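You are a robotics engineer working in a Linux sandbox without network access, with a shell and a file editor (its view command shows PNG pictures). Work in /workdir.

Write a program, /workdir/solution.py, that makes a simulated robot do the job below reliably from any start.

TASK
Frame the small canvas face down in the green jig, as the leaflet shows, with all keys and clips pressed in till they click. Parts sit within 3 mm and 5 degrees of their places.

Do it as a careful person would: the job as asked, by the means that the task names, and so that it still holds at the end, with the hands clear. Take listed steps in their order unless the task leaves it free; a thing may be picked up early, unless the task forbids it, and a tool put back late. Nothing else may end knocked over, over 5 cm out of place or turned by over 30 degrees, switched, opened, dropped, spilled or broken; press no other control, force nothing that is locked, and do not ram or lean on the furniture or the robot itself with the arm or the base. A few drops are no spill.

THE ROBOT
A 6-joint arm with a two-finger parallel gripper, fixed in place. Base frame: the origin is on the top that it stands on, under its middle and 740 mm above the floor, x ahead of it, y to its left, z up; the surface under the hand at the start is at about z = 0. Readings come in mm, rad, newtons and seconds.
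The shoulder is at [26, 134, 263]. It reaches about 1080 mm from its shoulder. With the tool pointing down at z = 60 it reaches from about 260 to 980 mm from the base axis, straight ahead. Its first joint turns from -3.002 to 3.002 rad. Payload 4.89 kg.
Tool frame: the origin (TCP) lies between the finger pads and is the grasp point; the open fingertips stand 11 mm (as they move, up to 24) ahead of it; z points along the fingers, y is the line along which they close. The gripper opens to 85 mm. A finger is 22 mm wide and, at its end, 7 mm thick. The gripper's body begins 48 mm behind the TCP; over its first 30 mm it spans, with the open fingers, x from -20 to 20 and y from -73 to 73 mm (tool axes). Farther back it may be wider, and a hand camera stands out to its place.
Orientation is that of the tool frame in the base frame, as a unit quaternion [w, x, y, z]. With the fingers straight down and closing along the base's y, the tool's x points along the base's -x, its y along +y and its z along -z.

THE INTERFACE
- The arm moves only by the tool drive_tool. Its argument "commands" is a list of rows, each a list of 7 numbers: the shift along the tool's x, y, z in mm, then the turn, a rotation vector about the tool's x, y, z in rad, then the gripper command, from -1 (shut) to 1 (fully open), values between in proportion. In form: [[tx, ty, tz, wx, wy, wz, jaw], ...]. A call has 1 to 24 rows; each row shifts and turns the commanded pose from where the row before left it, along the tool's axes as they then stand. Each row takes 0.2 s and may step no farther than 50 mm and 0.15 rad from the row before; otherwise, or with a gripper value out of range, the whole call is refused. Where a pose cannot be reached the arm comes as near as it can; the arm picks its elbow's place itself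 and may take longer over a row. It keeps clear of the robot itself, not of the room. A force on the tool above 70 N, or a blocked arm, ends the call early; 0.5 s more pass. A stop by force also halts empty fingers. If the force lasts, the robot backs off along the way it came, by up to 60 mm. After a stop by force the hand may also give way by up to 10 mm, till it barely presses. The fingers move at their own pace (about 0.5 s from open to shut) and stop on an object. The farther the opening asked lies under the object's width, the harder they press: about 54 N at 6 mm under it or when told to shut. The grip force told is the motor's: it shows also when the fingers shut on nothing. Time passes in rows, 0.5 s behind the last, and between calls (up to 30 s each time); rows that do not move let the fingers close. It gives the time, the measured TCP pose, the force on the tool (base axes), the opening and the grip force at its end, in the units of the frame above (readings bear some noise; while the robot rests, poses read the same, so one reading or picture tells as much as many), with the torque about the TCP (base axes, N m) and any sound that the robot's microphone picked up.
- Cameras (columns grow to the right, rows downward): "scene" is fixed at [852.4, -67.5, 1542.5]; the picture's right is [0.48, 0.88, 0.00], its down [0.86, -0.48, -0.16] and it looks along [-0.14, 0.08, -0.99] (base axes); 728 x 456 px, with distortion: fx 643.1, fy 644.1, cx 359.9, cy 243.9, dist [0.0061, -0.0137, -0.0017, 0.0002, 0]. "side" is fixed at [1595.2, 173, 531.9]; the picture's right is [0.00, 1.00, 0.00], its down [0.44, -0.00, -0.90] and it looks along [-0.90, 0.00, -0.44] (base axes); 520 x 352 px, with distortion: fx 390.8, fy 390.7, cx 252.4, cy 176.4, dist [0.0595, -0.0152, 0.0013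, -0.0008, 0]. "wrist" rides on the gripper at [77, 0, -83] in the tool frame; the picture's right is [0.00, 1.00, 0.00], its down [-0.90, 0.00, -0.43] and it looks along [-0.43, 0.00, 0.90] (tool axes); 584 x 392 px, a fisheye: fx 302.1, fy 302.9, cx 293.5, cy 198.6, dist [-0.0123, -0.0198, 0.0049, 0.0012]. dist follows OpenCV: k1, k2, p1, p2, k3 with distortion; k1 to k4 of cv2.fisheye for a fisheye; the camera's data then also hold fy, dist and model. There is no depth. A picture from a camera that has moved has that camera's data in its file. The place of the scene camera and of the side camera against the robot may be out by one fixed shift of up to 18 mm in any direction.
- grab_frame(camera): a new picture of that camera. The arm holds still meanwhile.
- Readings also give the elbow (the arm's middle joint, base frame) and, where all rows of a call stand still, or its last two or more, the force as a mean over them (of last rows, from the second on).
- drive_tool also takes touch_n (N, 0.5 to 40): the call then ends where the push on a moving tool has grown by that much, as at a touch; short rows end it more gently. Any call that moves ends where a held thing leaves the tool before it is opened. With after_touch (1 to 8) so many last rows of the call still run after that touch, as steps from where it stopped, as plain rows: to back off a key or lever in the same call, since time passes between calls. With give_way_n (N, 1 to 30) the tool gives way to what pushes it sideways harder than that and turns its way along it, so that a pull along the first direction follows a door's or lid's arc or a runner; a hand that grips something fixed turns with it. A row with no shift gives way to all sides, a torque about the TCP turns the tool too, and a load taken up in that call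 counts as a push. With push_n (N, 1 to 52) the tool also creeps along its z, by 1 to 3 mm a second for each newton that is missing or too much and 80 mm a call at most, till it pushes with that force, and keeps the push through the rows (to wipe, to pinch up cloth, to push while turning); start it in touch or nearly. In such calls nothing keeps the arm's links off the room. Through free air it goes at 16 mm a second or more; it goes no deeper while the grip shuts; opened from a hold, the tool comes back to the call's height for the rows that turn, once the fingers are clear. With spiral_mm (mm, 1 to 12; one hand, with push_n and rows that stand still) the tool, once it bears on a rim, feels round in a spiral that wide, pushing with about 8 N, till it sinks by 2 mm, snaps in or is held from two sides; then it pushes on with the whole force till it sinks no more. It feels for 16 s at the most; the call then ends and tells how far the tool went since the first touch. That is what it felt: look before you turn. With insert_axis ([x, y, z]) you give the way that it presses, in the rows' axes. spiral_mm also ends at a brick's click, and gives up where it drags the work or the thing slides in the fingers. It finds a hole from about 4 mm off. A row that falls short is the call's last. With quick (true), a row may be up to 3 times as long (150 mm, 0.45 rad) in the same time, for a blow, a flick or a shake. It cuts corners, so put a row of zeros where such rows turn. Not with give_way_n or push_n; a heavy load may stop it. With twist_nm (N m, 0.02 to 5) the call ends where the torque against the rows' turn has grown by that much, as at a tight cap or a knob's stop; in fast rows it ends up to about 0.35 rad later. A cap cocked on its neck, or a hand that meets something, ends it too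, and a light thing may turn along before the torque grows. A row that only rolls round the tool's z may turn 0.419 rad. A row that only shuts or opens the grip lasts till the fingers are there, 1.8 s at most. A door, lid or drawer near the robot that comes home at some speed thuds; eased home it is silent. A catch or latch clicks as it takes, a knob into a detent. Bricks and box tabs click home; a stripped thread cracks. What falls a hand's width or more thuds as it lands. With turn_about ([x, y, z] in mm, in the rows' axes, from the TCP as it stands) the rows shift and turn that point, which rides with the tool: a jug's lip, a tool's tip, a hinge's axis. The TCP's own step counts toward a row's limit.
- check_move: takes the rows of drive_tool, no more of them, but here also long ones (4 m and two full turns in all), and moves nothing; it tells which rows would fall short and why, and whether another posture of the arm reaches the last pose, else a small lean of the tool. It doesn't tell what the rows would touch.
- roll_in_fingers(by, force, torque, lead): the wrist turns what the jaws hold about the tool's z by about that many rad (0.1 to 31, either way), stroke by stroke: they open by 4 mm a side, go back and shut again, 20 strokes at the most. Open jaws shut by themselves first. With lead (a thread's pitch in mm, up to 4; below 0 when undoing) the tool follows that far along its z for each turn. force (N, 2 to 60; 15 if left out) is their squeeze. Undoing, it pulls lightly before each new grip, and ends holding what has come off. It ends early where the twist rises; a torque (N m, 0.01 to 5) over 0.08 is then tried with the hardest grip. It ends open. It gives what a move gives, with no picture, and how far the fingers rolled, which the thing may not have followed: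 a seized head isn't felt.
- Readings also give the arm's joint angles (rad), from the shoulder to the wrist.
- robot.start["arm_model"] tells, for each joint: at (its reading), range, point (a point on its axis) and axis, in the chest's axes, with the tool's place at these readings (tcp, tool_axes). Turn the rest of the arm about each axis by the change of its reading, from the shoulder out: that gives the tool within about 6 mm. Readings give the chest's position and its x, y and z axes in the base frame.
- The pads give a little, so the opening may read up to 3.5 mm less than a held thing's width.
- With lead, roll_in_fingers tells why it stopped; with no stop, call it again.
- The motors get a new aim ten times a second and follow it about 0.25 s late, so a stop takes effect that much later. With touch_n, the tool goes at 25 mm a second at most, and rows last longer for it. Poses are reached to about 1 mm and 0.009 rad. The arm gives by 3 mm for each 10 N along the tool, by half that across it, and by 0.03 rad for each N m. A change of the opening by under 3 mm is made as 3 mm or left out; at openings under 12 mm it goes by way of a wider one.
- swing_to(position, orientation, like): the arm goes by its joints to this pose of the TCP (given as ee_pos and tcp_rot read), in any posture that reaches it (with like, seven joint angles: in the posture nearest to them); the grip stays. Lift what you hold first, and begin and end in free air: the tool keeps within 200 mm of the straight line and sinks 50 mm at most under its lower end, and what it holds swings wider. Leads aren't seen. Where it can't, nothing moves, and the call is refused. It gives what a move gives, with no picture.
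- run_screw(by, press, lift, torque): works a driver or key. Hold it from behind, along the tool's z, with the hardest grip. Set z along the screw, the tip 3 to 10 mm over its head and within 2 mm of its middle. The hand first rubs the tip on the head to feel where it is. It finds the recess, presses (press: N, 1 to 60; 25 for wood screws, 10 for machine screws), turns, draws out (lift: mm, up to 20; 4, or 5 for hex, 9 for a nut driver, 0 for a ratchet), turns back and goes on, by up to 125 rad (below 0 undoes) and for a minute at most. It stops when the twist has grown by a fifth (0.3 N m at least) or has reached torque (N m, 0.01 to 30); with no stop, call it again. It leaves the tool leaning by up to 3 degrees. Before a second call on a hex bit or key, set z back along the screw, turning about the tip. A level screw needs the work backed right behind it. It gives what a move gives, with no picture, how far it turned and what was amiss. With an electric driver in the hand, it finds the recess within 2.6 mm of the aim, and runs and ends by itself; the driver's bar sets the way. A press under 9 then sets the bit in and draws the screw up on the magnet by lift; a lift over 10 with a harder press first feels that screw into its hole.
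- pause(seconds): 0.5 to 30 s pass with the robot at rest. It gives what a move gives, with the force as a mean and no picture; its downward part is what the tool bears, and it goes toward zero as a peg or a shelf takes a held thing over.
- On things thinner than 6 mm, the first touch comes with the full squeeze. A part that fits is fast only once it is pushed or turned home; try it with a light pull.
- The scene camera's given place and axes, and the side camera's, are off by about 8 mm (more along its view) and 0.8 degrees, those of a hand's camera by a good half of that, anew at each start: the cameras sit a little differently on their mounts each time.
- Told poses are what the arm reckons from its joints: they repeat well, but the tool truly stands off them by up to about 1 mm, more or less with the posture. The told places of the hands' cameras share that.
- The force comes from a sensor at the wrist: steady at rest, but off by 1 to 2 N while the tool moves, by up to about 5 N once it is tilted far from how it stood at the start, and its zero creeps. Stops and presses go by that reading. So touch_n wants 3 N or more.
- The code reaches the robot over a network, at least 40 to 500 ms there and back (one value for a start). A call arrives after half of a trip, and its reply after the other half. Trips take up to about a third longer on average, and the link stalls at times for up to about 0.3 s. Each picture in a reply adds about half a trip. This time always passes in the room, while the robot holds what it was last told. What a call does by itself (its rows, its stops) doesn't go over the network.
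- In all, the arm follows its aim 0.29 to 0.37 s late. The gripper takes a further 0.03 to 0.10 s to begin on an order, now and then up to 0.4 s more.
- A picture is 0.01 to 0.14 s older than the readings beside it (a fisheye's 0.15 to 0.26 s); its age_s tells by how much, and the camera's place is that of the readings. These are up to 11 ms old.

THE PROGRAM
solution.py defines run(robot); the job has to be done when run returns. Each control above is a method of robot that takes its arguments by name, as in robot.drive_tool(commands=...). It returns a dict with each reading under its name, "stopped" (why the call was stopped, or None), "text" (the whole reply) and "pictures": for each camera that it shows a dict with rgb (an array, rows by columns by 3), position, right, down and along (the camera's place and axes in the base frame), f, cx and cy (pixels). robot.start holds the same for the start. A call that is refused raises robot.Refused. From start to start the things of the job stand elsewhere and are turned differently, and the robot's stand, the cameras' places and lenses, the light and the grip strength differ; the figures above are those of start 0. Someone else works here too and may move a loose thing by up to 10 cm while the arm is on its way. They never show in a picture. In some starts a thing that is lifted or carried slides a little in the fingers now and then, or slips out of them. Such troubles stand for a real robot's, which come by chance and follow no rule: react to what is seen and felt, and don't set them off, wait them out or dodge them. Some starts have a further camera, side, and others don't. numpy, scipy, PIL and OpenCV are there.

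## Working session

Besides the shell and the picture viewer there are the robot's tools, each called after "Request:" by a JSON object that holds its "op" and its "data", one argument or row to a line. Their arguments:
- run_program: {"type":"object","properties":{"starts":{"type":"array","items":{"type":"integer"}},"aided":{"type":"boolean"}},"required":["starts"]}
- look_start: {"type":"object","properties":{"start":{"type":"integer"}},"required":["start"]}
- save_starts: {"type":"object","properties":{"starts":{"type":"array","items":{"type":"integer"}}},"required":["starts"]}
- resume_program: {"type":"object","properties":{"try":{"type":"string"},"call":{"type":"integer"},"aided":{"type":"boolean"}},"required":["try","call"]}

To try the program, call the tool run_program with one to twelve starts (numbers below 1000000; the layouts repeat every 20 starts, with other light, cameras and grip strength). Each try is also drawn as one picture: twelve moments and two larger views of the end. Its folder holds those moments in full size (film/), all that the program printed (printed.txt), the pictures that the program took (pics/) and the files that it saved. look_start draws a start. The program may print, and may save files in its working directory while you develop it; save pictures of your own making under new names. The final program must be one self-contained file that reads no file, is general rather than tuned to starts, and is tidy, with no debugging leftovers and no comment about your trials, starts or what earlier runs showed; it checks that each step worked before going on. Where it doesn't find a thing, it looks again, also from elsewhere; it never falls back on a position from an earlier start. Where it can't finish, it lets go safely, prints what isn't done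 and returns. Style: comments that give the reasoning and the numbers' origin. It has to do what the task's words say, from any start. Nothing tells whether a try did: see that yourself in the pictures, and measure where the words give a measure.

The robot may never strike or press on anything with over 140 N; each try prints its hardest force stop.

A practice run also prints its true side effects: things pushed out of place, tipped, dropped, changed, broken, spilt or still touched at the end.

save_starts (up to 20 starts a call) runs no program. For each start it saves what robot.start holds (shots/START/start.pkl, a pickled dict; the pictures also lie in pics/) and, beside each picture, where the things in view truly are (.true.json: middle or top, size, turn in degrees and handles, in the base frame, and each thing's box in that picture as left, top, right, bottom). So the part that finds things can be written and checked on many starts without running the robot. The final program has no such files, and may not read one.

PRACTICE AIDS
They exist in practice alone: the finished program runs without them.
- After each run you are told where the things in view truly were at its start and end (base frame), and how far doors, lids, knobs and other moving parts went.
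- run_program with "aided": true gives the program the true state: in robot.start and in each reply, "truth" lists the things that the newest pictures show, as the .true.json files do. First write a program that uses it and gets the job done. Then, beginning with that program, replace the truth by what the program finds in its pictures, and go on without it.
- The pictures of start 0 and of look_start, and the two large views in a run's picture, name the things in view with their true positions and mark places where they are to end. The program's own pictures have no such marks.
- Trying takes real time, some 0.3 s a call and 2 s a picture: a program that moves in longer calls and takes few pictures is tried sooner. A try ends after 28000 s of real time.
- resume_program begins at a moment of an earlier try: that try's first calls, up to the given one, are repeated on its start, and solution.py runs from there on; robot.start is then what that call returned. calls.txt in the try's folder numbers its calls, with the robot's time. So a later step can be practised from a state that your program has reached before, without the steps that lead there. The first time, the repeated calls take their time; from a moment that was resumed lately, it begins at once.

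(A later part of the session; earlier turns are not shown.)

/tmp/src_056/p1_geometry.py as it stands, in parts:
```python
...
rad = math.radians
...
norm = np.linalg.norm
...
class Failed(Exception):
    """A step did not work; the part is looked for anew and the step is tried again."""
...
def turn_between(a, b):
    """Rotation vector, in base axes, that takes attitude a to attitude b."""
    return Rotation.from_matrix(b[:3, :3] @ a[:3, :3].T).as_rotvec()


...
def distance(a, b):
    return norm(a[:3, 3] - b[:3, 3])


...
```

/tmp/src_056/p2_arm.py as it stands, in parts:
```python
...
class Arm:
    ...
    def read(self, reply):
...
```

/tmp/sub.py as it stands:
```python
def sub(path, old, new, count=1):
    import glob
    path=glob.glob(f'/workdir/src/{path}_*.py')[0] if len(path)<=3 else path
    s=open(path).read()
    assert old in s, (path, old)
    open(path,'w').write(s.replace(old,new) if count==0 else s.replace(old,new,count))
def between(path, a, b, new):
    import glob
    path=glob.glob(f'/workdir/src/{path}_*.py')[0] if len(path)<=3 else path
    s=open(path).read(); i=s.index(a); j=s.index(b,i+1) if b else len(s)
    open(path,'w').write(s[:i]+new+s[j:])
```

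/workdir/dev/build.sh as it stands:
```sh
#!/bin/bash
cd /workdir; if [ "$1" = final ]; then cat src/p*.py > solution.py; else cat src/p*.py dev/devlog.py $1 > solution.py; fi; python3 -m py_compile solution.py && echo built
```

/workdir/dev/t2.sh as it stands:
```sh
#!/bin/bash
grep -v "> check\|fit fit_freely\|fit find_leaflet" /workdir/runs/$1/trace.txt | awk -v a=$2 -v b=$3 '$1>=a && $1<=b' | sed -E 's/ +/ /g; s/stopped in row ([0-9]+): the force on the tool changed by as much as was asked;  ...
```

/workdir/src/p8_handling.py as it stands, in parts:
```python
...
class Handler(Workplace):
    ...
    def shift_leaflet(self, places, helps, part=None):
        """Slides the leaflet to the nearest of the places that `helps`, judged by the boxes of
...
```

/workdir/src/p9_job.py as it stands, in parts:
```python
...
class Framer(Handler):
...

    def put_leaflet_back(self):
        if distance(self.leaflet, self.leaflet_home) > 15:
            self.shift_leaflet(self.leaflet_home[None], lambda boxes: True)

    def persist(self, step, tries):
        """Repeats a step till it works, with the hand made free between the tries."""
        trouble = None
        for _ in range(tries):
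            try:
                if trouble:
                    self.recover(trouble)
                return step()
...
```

View /workdir/runs/057_start109/film.png

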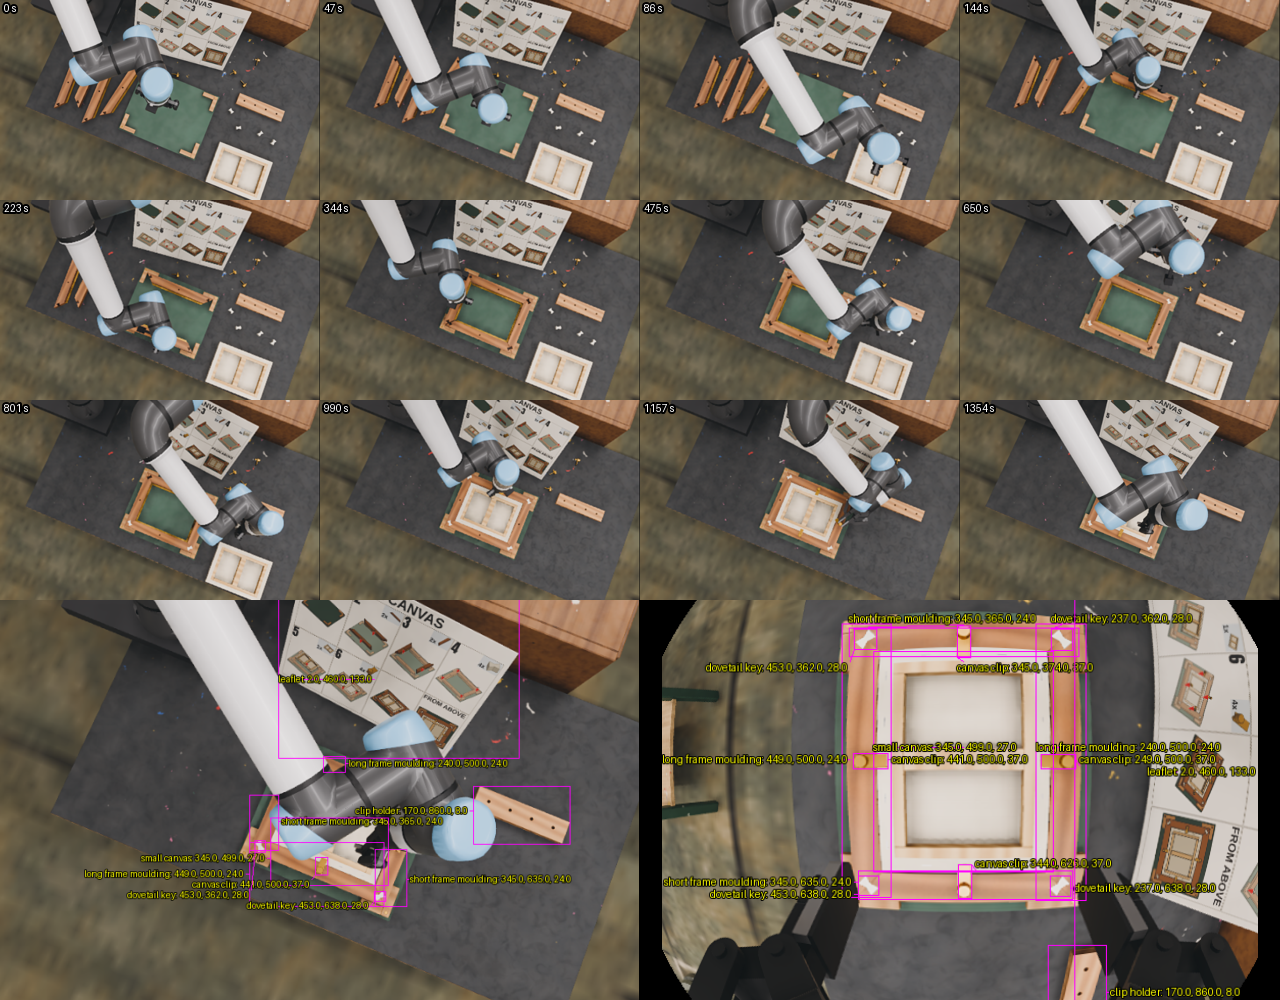

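```bash
cd /workdir; ls runs/057_start106; head -5 runs/057_start106/calls.txt | cut -c1-250; grep -n -i "70 N\|force on the tool went\|exceed\|too high\|above" runs/057_start106/calls.txt | cut -c1-300 | head; cat src/p2*
```

```text
calls.txt
film
film.png
pics
printed.txt
solution.py
1 1.2 s drive_tool
2 2.6 s drive_tool
3 5.5 s drive_tool
4 6.5 s drive_tool
5 7.6 s drive_tool
# ----------------------------------------------------------------------------------------
# The arm: where its links go for a tool pose, and driving it
# ----------------------------------------------------------------------------------------

# Link lengths and joint ranges as robot.start["arm_model"] tells them; the ranges are
# taken in by about 0.1 rad, the elbow's by more, as a stretched arm follows badly, and the
# first joint's ends where the shoulder would meet the robot's mast.
SHOULDER = np.array([60.0, 0.0, 263.0])
UPPER_ARM, FOREARM, SIDE_OFFSET, WRIST_LINK, TOOL_LENGTH = 425.0, 392.0, 134.0, 100.0, 242.0
JOINT_LOW = np.array([-1.85, -1.55, 0.22, -1.05, 0.25, -2.85])
JOINT_HIGH = np.array([2.85, 1.85, 2.73, 4.65, 2.89, 2.85])
SHOULDER_OFFSET, SHOULDER_RADIUS, LINK_MARGIN = 138.0, 80.0, 3.0
WRIST_BALLS = 13  # the last so many of the links' balls
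BASE_PLATE = Box(np.eye(4), (-152, -217, 74), (152, 150, 100))  # it overhangs the bench
HAND_CAMERA = np.array([77.0, 0.0, -83.0])
FINGERS_DOWN = turn(y=math.pi)
GIVE = 0.3  # mm a newton, along the tool


def finger_reach(opening):
    """How far the fingertips stand ahead of the TCP; the linkage swings them on an arc."""
    return float(np.interp(opening, [20, 30, 40, 55, 70, 85], [24, 23.3, 22.4, 20.1, 16.3, 11]))


def hand_pose(point, yaw, lean=0.0):
    """Fingers down with the camera looking along yaw; lean tips the fingers that way."""
    return level(point, yaw) @ FINGERS_DOWN @ turn(y=-lean)


def posture(poses):
    """Joint angles (NaN out of reach), and balls [centre, radius] that fill the links."""
    x, y, z, tcp = (poses[:, :3, k] for k in range(4))
    wrist = tcp - TOOL_LENGTH * z
    to = wrist - SHOULDER
    with np.errstate(invalid="ignore"):
        swing = np.arctan2(to[:, 1], to[:, 0]) - np.arcsin(SIDE_OFFSET / norm(to[:, :2], axis=1))
        ahead = np.stack([np.cos(swing), np.sin(swing), 0 * swing], 1)
        left = np.cross(UP, ahead)
        link = np.cross(z, left)
        link /= norm(link, axis=1, keepdims=True)
        knuckle = wrist - WRIST_LINK * link
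        r, h = np.sum((knuckle - SHOULDER) * ahead, 1), knuckle[:, 2] - SHOULDER[2]
        bend = np.arccos((r * r + h * h - UPPER_ARM ** 2 - FOREARM ** 2) / (2 * UPPER_ARM * FOREARM))
        lift = np.arctan2(r, h) - np.arctan2(FOREARM * np.sin(bend), UPPER_ARM + FOREARM * np.cos(bend))
        joints = np.stack([swing, lift, bend, lift + bend + np.arctan2(link[:, 2], np.sum(link * ahead, 1)),
                           np.arccos(np.sum(z * left, 1)),
                           np.arctan2(np.sum(y * link, 1), -np.sum(x * link, 1))], 1)
    upper = UPPER_ARM * (ahead * np.sin(lift)[:, None] + UP * np.cos(lift)[:, None])
    root, elbow = SHOULDER + SHOULDER_OFFSET * left, SHOULDER + upper
    # Housings and tubes as measured on the arm: ends, radius, number of balls.
    tubes = [(root - 80 * left, root - 40 * left, 62, 2), (root, root + upper, SHOULDER_RADIUS, 15),
             (elbow, elbow + 100 * left, 65, 3), (elbow, knuckle - 127 * left, 60, 10),
             (knuckle - 140 * left, knuckle, 50, 5), (knuckle, wrist + 10 * link, 50, 4),
             (wrist - 20 * z, tcp - 150 * z, 44, 4)]
    centres = np.concatenate([a[:, None] + np.linspace(0, 1, n)[:, None] * (b - a)[:, None]
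                              for a, b, _, n in tubes], 1)
    return joints, centres, np.concatenate([[radius] * n for _, _, radius, n in tubes])


def tool_poses(joints):
    """The reverse of posture."""
    swing, lift, bend, pitch, side, roll = joints.T[..., None]
    ahead = np.cos(swing) * X + np.sin(swing) * Y
    left = np.cross(UP, ahead)
    link = ahead * np.cos(pitch - lift - bend) + UP * np.sin(pitch - lift - bend)
    z = np.cos(side) * left + np.sin(side) * np.cross(left, link)
    x = -np.cos(roll) * link - np.sin(roll) * np.cross(z, link)
    tcp = SHOULDER + SIDE_OFFSET * left + WRIST_LINK * link + TOOL_LENGTH * z
    for length, angle in ((UPPER_ARM, lift), (FOREARM, lift + bend)):
        tcp = tcp + length * (ahead * np.sin(angle) + UP * np.cos(angle))
    poses = np.tile(np.eye(4), (len(joints), 1, 1))
    poses[:, :3] = np.stack([x, np.cross(z, x), z, tcp], -1)
    return poses


def glide(a, b, hanging, step, angle):
    """Rows from a to b by the joints, which sends the wrist round the way that its range
    allows. The lowest of the `hanging` points (tool frame) goes from height to height evenly."""
    ends = posture(np.array([a, b]))[0]
    heights = [apply(pose, hanging)[:, 2].min() for pose in (a, b)]

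    def poses(t):
        way = tool_poses(ends[0] + t[:, None] * (ends[1] - ends[0]))
        way[:, 2, 3] = np.interp(t, [0, 1], heights) - (way[:, 2, :3] @ hanging.T).min(1)
        return way

    t = np.linspace(0, 1, 41)
    steps = inv(poses(t[:-1])) @ poses(t[1:])
    turns = Rotation.from_matrix(steps[:, :3, :3]).magnitude()
    rows = np.r_[0, np.cumsum(np.maximum(norm(steps[:, :3, 3], axis=1) / step, turns / angle) + 1e-6)]
    return poses(np.interp(np.linspace(0, rows[-1], math.ceil(rows[-1]) + 1)[1:], rows, t))


def in_range(joints):
    """Swung to the left, the elbow may not go back: the robot's mast stands there."""
    at_mast = (joints[:, 0] > 0.42) & (joints[:, 1] < np.interp(joints[:, 0], [0.9, 1.5], [-0.22, -0.08]))
    return np.all((joints > JOINT_LOW) & (joints < JOINT_HIGH), 1) & ~at_mast


def clear_of_itself(links, centres, radii):
    """check_move wants wrist and hand, given as balls, 95 mm off the upper arm's axis and
    30 mm off the base plate."""
    root, along = links[:, 2, None], (links[:, 16] - links[:, 2])[:, None] / UPPER_ARM
    to = centres - root
    off = norm(to - along * np.sum(to * along, -1, keepdims=True).clip(0, UPPER_ARM), axis=-1)
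    return np.all((off - radii > 95) & (BASE_PLATE.gap(centres) - radii > 30), 1)


def finger_points(opening):
    """Points on both fingers: 22 mm wide, 7 thick at the end and 13 from 5 mm behind it."""
    tip = finger_reach(opening)
    section = [(0, 0), (7, 0), (13, 6), (0, 10), (13, 16), (0, 24), (14, 28), (0, 37), (18, 40)]
    return np.array([(x, side * (opening / 2 + out), tip - back) for side in (-1, 1)
                     for x in (-11, -4, 4, 11) for out, back in section])


def hand_balls(opening):
    """Fingers, collar, linkage, body and camera as balls [centre, radius] in the tool frame."""
    knuckle = 38 + 0.2 * opening
    balls = [(0, side * y, z, r) for side in (-1, 1) for y, z, r in
             ((opening / 2 + 12, finger_reach(opening) - 50, 15), (knuckle, -55, 20), (knuckle - 5, -80, 20))]
    balls += [(0, 0, -65, 24), (0, 0, -100, 38), (0, 0, -130, 40), (-36, 0, -130, 18),
              (45, 0, -110, 25), (82, 0, -98, 30)]
    points = np.vstack([finger_points(opening), circle(0, 0, 54, -82, 16), circle(0, 0, 54, -115, 16)])
    return np.vstack([np.c_[points, np.zeros(len(points))], balls])


class Arm:
    """Drives the tool through absolute poses. Rows are steps from the last commanded pose,
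    so that pose is kept track of in `aim`."""

    def __init__(self, robot):
        self.robot = robot
        self.clicks = self.pops = 0
        self.read(robot.start)
        self.aim = self.pose
        self.opening = min(self.width, 85.0)

    def read(self, reply):
        w, x, y, z = reply["tcp_rot"]
        self.pose = shift(*reply["ee_pos"])
        self.pose[:3, :3] = Rotation.from_quat([x, y, z, w]).as_matrix()
        self.force = np.array(reply.get("mean force", reply["wrist_force"]), float)
        self.moment = np.array(reply["moment"], float)
        self.width = reply["gripper_width"]
        self.clicks += any(word in str(reply.get("heard")) for word in ("snap", "click"))
        self.pops += "pop" in str(reply.get("heard"))
        self.stopped = reply["stopped"] or ""

    def rows(self, poses):
        steps = inv(np.concatenate([self.aim[None], poses[:-1]])) @ poses
        turns = Rotation.from_matrix(steps[:, :3, :3]).as_rotvec()
        return np.c_[steps[:, :3, 3], turns, np.full(len(poses), self.opening / 42.5 - 1)].tolist()

    def drive(self, poses, **guard):
        try:
            self.read(self.robot.drive_tool(commands=self.rows(np.asarray(poses)), **guard))
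        except self.robot.Refused as refusal:
            raise Failed(f"a move was refused: {refusal}") from None

    def follow(self, poses, **guard):
        """Drives through the poses. True if a touch that was asked for ended the move."""
        for chunk in np.array_split(np.asarray(poses), math.ceil(len(poses) / 24)):
            self.drive(chunk, **guard)
            self.aim = chunk[-1]
            if "as much as was asked" in self.stopped:
                # A touch leaves the attitude as it was commanded on the way.
                nearest = chunk[norm(chunk[:, :3, 3] - self.pose[:3, 3], axis=1).argmin()]
                self.aim = moved(nearest, self.pose[:3, 3])
                return True
            # Beyond the arm's give, a miss means that a row fell short.
            short = (distance(self.aim, self.pose) > 8 + GIVE * norm(self.force)
                     or norm(turn_between(self.aim, self.pose)) > 0.06)
            if self.stopped or short:
                self.aim = self.pose
                raise Failed(self.stopped.split(".")[0] or "the arm fell short")
        return False

    def move(self, pose, step=45.0, angle=0.13, **guard):
        return self.follow(line(self.aim, pose, step, angle), **guard)

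    def nudge(self, offset, step=45.0, **guard):
        return self.move(shift(*offset) @ self.aim, step, **guard)

    def rest(self, rows=2):
        self.follow([self.aim] * rows)

    def rezero(self):
        """In free air the readings show where the commanded pose is, to the joints' play."""
        if distance(self.aim, self.pose) > 1.2:
            self.aim = moved(self.aim, self.pose[:3, 3])
        if norm(turn_between(self.aim, self.pose)) > 0.01:
            self.aim = moved(self.pose, self.aim[:3, 3])

    def settle(self, pose, tolerance=0.3, step=10.0):
        """Closes the loop on the readings: a single move only gets within about 1 mm."""
        for gain in (1.0, 0.8, 0.8, 0.8, 0.8):
            miss, twist = pose[:3, 3] - self.pose[:3, 3], turn_between(self.pose, pose)
            if norm(miss) < tolerance and norm(twist) < 0.005:
                return
            self.move(moved(turn(*gain * twist) @ self.aim, self.aim[:3, 3] + gain * miss), step, 0.06)

    def grip(self, opening):
        if opening != self.opening:
            self.opening = float(opening)
            self.follow([self.aim])

    def push(self, force, spiral=None):
        """Presses straight down with a force; with a spiral it feels round for a hole first."""
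        feel = {"spiral_mm": spiral} if spiral else {}
        self.drive([self.aim] * 3, push_n=force, insert_axis=(-self.aim[2, :3]).tolist(), **feel)
        # After a plain push the command lies deeper than the tool by the arm's give.
        deeper = moved(self.aim, self.pose[:3, 3] - GIVE * self.force[2] * UP)
        self.aim = self.pose if self.stopped or spiral else deeper

    def lift_off(self, height):
        """Straight up from a push. A stretched arm gives half as much again as is told, so only
        the readings in free air show where the command has come to."""
        self.drive(line(self.aim, raised(self.aim, height + 1.5 * GIVE * max(self.force[2], 0)), 8.0))
        self.aim = self.pose

    def can_follow(self, poses):
        """Asks the robot whether its own body is in the way."""
        few = np.asarray(poses)[np.unique(np.linspace(0, len(poses) - 1, 24).round().astype(int))]
        try:
            return "short" not in self.robot.check_move(commands=self.rows(few))["text"]
        except self.robot.Refused:
            return False
```

```bash
cd /workdir; awk '{ $1="";$2="";$3=""; print }' runs/057_start106/calls.txt | cut -c1-110 | sed -E 's/[0-9]+/N/g' | sort | uniq -c | sort -rn | head -20; cat runs/057_start106/printed.txt; grep -n "def back_off" -A 22 src/p6*; grep -n "def distance" -A4 src/p1*
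```

```text
    717    drive_tool
    104    check_move
     94    grab_frame
trying again: stopped in row 14: the held thing left the tool; the commanded pose is now the measured one
trying again: the jaws did not close on a clip as they should
trying again: a clip was not where it had been
the canvas is framed
273:    def back_off(self):
274-        """After a stop: straight up a little, so that the next way starts in free air."""
275-        if self.arm.stopped:
276-            self.arm.nudge(25 * UP, 10)
277-
278-    # ---- first bearings
279-
280-    def look_round(self, swing):
281-        """Three pictures all round from 420 mm up, well above the leaflet. Only the hand rolls:
282-        a swing of the arm could push the leaflet over with the shoulder."""
283-        arm = self.arm
284-
285-        def lookout(angle, roll):
286-            return shift(*SHOULDER[:2]) @ turn(z=angle) @ hand_pose((520, SIDE_OFFSET, 420), roll)
287-
288-        now = posture(arm.pose[None])[0][0]
289-        arm.move(raised(arm.aim, max(0.0, 340 - arm.aim[2, 3])))
290-        arm.move(lookout(now[0], -now[5]))
291-        rolls = np.array([-2.1, 0, 2.1]) * (1 if now[5] > 0 else -1)
292-        count = 1 + math.ceil(max(abs(swing - now[0]) / 0.08, abs(rolls[0] + now[5]) / 0.1))
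293-        arm.follow([lookout(*x) for x in np.linspace((now[0], -now[5]), (swing, rolls[0]), count)])
294-        views = []
295-        for roll in rolls:
87:def distance(a, b):
88-    return norm(a[:3, 3] - b[:3, 3])
89-
90-
91-def lattice(*axes):
```

```bash
cd /workdir; cp -r src /tmp/src_057; cat > /tmp/e3.py <<'EOF'
exec(open('/tmp/sub.py').read())
sub('p9','''    def put_leaflet_back(self):
        if distance(self.leaflet, self.leaflet_home) > 15:
            self.shift_leaflet(self.leaflet_home[None], lambda boxes: True)
''','''    def put_leaflet_back(self):
        def astray():
            """Either limit alone shifts its middle by less than a third of the 5 cm allowed."""
            home = self.leaflet_home
            return distance(self.leaflet, home) > 15 or norm(turn_between(self.leaflet, home)) > rad(7)

        if astray():
            self.shift_leaflet(self.leaflet_home[None], lambda boxes: True)
        if astray():
            raise Failed("the leaflet did not follow the hand")
''')
EOF
python3 /tmp/e3.py; dev/build.sh; grep -n "def turn_between" -A4 src/p1*
```

```text
built
75:def turn_between(a, b):
76-    """Rotation vector, in base axes, that takes attitude a to attitude b."""
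77-    return Rotation.from_matrix(b[:3, :3] @ a[:3, :3].T).as_rotvec()
78-
79-
```

Request:
{"op": "run_program", "data": {
  "starts": [106,109]
}}

```text
start 106: the program ran to its end; ended at 1550 s after 1042 calls; force stops 0; side effects: none; picture: runs/058_start106/film.png
truly, at the start (base frame, mm): long frame moulding middle [292.0, 162.0, 12.0], turned -178.0 degrees; short frame moulding middle [379.0, 12.0, 12.0], turned -179.0 degrees; long frame moulding middle [339.0, 84.0, 12.0], turned -4.0 degrees; short frame moulding middle [389.0, -88.0, 12.0], turned 17.0 degrees; small canvas middle [430.0, 815.0, 9.0], turned -66.0 degrees; dovetail key middle [512.0, 633.0, 8.0], turned -28.0 degrees; canvas clip middle [434.0, 635.0, 7.0], turned -68.0 degrees; dovetail key middle [331.0, 621.0, 8.0], turned 121.0 degrees; canvas clip middle [237.0, 875.0, 7.0], turned -157.0 degrees; dovetail key middle [20.0, 736.0, 8.0], turned 114.0 degrees; canvas clip middle [141.0, 499.0, 7.0], turned 57.0 degrees; dovetail key middle [241.0, 665.0, 8.0], turned -160.0 degrees; canvas clip middle [267.0, 721.0, 7.0], turned -75.0 degrees; leaflet middle [-24.0, 400.0, 133.0], turned 90.0 degrees; clip holder middle [170.0, 760.0, 8.0], turned 90.0 degrees
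truly, at the end (base frame, mm): long frame moulding middle [240.0, 400.0, 24.0], turned -90.0 degrees; short frame moulding middle [345.0, 535.0, 24.0], turned -180.0 degrees; long frame moulding middle [449.0, 400.0, 24.0], turned 90.0 degrees; short frame moulding middle [345.0, 265.0, 24.0], turned 0.0 degrees; small canvas middle [345.0, 399.0, 27.0], turned 90.0 degrees; dovetail key middle [237.0, 262.0, 28.0], turned 91.0 degrees; canvas clip middle [441.0, 400.0, 37.0], turned 90.0 degrees; dovetail key middle [453.0, 538.0, 28.0], turned 90.0 degrees; canvas clip middle [345.0, 274.0, 37.0], turned 0.0 degrees; dovetail key middle [453.0, 262.0, 28.0], turned 1.0 degrees; canvas clip middle [345.0, 526.0, 37.0], turned -180.0 degrees; dovetail key middle [237.0, 538.0, 28.0], turned -180.0 degrees; canvas clip middle [249.0, 400.0, 37.0], turned -90.0 degrees; leaflet middle [-25.0, 400.0, 133.0], turned 90.0 degrees; clip holder middle [170.0, 760.0, 8.0], turned 90.0 degrees
[c230 p34] trying again: stopped in row 9: the held thing left the tool; the commanded pose is now the measured one
[c435 p50] trying again: stopped in row 6: the held thing left the tool; the commanded pose is now the measured one
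[c652 p69] trying again: stopped in row 16: the held thing left the tool; the commanded pose is now the measured one
[c683 p72] trying again: stopped in row 15: the held thing left the tool; the commanded pose is now the measured one
[c841 p87] trying again: stopped in row 5: the held thing left the tool; the commanded pose is now the measured one
[c1042 p104] the canvas is framed
[c1042 p104] robot 1550 s, real 1686 s, cpu 163 s

start 109: the program ran to its end; ended at 1416 s after 904 calls; force stops 0; side effects: none; picture: runs/058_start109/film.png
truly, at the start (base frame, mm): long frame moulding middle [323.0, 272.0, 12.0], turned -10.0 degrees; short frame moulding middle [352.0, 109.0, 12.0], turned 180.0 degrees; long frame moulding middle [377.0, 184.0, 12.0], turned 2.0 degrees; short frame moulding middle [393.0, 43.0, 12.0], turned 4.0 degrees; small canvas middle [465.0, 872.0, 9.0], turned -89.0 degrees; dovetail key middle [291.0, 965.0, 8.0], turned 119.0 degrees; canvas clip middle [176.0, 461.0, 7.0], turned 30.0 degrees; dovetail key middle [234.0, 748.0, 8.0], turned 12.0 degrees; canvas clip middle [-17.0, 777.0, 7.0], turned 113.0 degrees; dovetail key middle [290.0, 804.0, 8.0], turned 73.0 degrees; canvas clip middle [71.0, 694.0, 7.0], turned 67.0 degrees; dovetail key middle [277.0, 900.0, 8.0], turned -75.0 degrees; canvas clip middle [98.0, 755.0, 7.0], turned -10.0 degrees; leaflet middle [8.0, 430.0, 133.0], turned 97.0 degrees
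truly, at the end (base frame, mm): long frame moulding middle [450.0, 500.0, 24.0], turned 90.0 degrees; short frame moulding middle [345.0, 635.0, 24.0], turned 180.0 degrees; long frame moulding middle [240.0, 500.0, 24.0], turned -90.0 degrees; short frame moulding middle [345.0, 366.0, 24.0], turned 0.0 degrees; small canvas middle [345.0, 500.0, 27.0], turned -90.0 degrees; dovetail key middle [237.0, 362.0, 28.0], turned 90.0 degrees; canvas clip middle [249.0, 500.0, 37.0], turned -89.0 degrees; dovetail key middle [237.0, 638.0, 28.0], turned 0.0 degrees; canvas clip middle [345.0, 374.0, 37.0], turned 0.0 degrees; dovetail key middle [453.0, 362.0, 28.0], turned -1.0 degrees; canvas clip middle [345.0, 626.0, 37.0], turned 180.0 degrees; dovetail key middle [453.0, 638.0, 28.0], turned -89.0 degrees; canvas clip middle [441.0, 500.0, 37.0], turned 91.0 degrees; leaflet middle [4.0, 429.0, 133.0], turned 96.0 degrees
[c245 p35] trying again: a key was not where it had been
[c254 p37] trying again: a key was not where it had been
[c904 p91] the canvas is framed
[c904 p91] robot 1415 s, real 1552 s, cpu 127 s
```

```bash
cd /workdir; for c in 230 435 652 683 841; do bash dev/t2.sh 058_start106 $((c-14)) $((c+1)) 130; echo ---; done
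```

```text
219 p34 fit take 1.00 [ 0.1 -0. 0. 0. 0. 0. ]
219 p34 close_on <short moulding [-489. -44. 12.] m0.90 f0> <g o46 w1.22>
228 p34 = [-492. -45.1 0. ]/-72.7 F [0.16 0.04 1.36] M [ 0.13 -0.24 0.1 ] w 34.1
228 p34 lay_moulding [-138. 0. 12.]/-90.0
230 p34 > stopped in row 9: the held thing left the tool; the commanded pose is now t [415.7 65.2 71.3] [ 0.1 -0.6 -0.4]
230 p34 PRINT trying again: stopped in row 9: the held thing left the tool; the commanded pose is now the measured one
230 p34 recover stoppe
231 p34 search_near 
---
432 p50 = [ 232.8 -166.7 8. ]/-72.9 F [-0.2 -0.26 -0.55] M [ 0.01 -0.05 0.02] w 20.1
435 p50 > stopped in row 6: the held thing left the tool; the commanded pose is now t [357.7 373.3 88.1] [-0.1 -0.4 -0.4]
435 p50 PRINT trying again: stopped in row 6: the held thing left the tool; the commanded pose is now the measured one
435 p50 recover stoppe
436 p50 search_near 
---
642 p69 fit take 0.93 [-0.8 0. 0.6 0. 0.7 -0. ]
642 p69 fit take 0.92 [ 0.4 0. -0.4 0. -0.4 0. ]
642 p69 close_on <clip [234. -88. 7.] m0.95 f0> <g o26 w0.77>
650 p69 = [236.5 -98.3 7. ]/97.0 F [-0.3 -0.11 0.46] M [0.01 0. 0.01] w 13.6
652 p69 > stopped in row 16: the held thing left the tool; the commanded pose is now [455.9 494.6 87.9] [0.5 0.2 1.2]
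652 p69 PRINT trying again: stopped in row 16: the held thing left the tool; the commanded pose is now the measured one
652 p69 recover stoppe
653 p69 search_near 
---
680 p72 = [105.7 211.9 7. ]/-137.9 F [0.71 0.15 1.35] M [0.02 0.03 0.03] w 13.9
683 p72 > stopped in row 15: the held thing left the tool; the commanded pose is now [432.5 438.5 82.7] [ 0.9 -2.1 -0.1]
683 p72 PRINT trying again: stopped in row 15: the held thing left the tool; the commanded pose is now the measured one
683 p72 recover stoppe
684 p72 search_near 
---
831 p87 fit take 0.96 [-0.2 0. 0.3 0. 0.5 -0. ]
831 p87 fit take 0.94 [ 0.1 0. -0.1 0. -0.3 0. ]
831 p87 close_on <clip [240. -40. 7.] m0.92 f0> <g o26 w0.77>
839 p87 = [239.8 -50.5 7. ]/84.4 F [-0.11 0.69 0.88] M [-0.16 -0.07 0.03] w 13.9
841 p87 > stopped in row 5: the held thing left the tool; the commanded pose is now t [385.4 609.4 64. ] [-0.1 0.7 0.5]
841 p87 PRINT trying again: stopped in row 5: the held thing left the tool; the commanded pose is now the measured one
841 p87 recover stoppe
842 p87 search_near 
---
```

```bash
cd /workdir; dev/build.sh final; awk 'length>120' solution.py; cp solution.py /tmp/final_059.py; grep -c "pickle\|trace" solution.py
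```

```text
built
0
```

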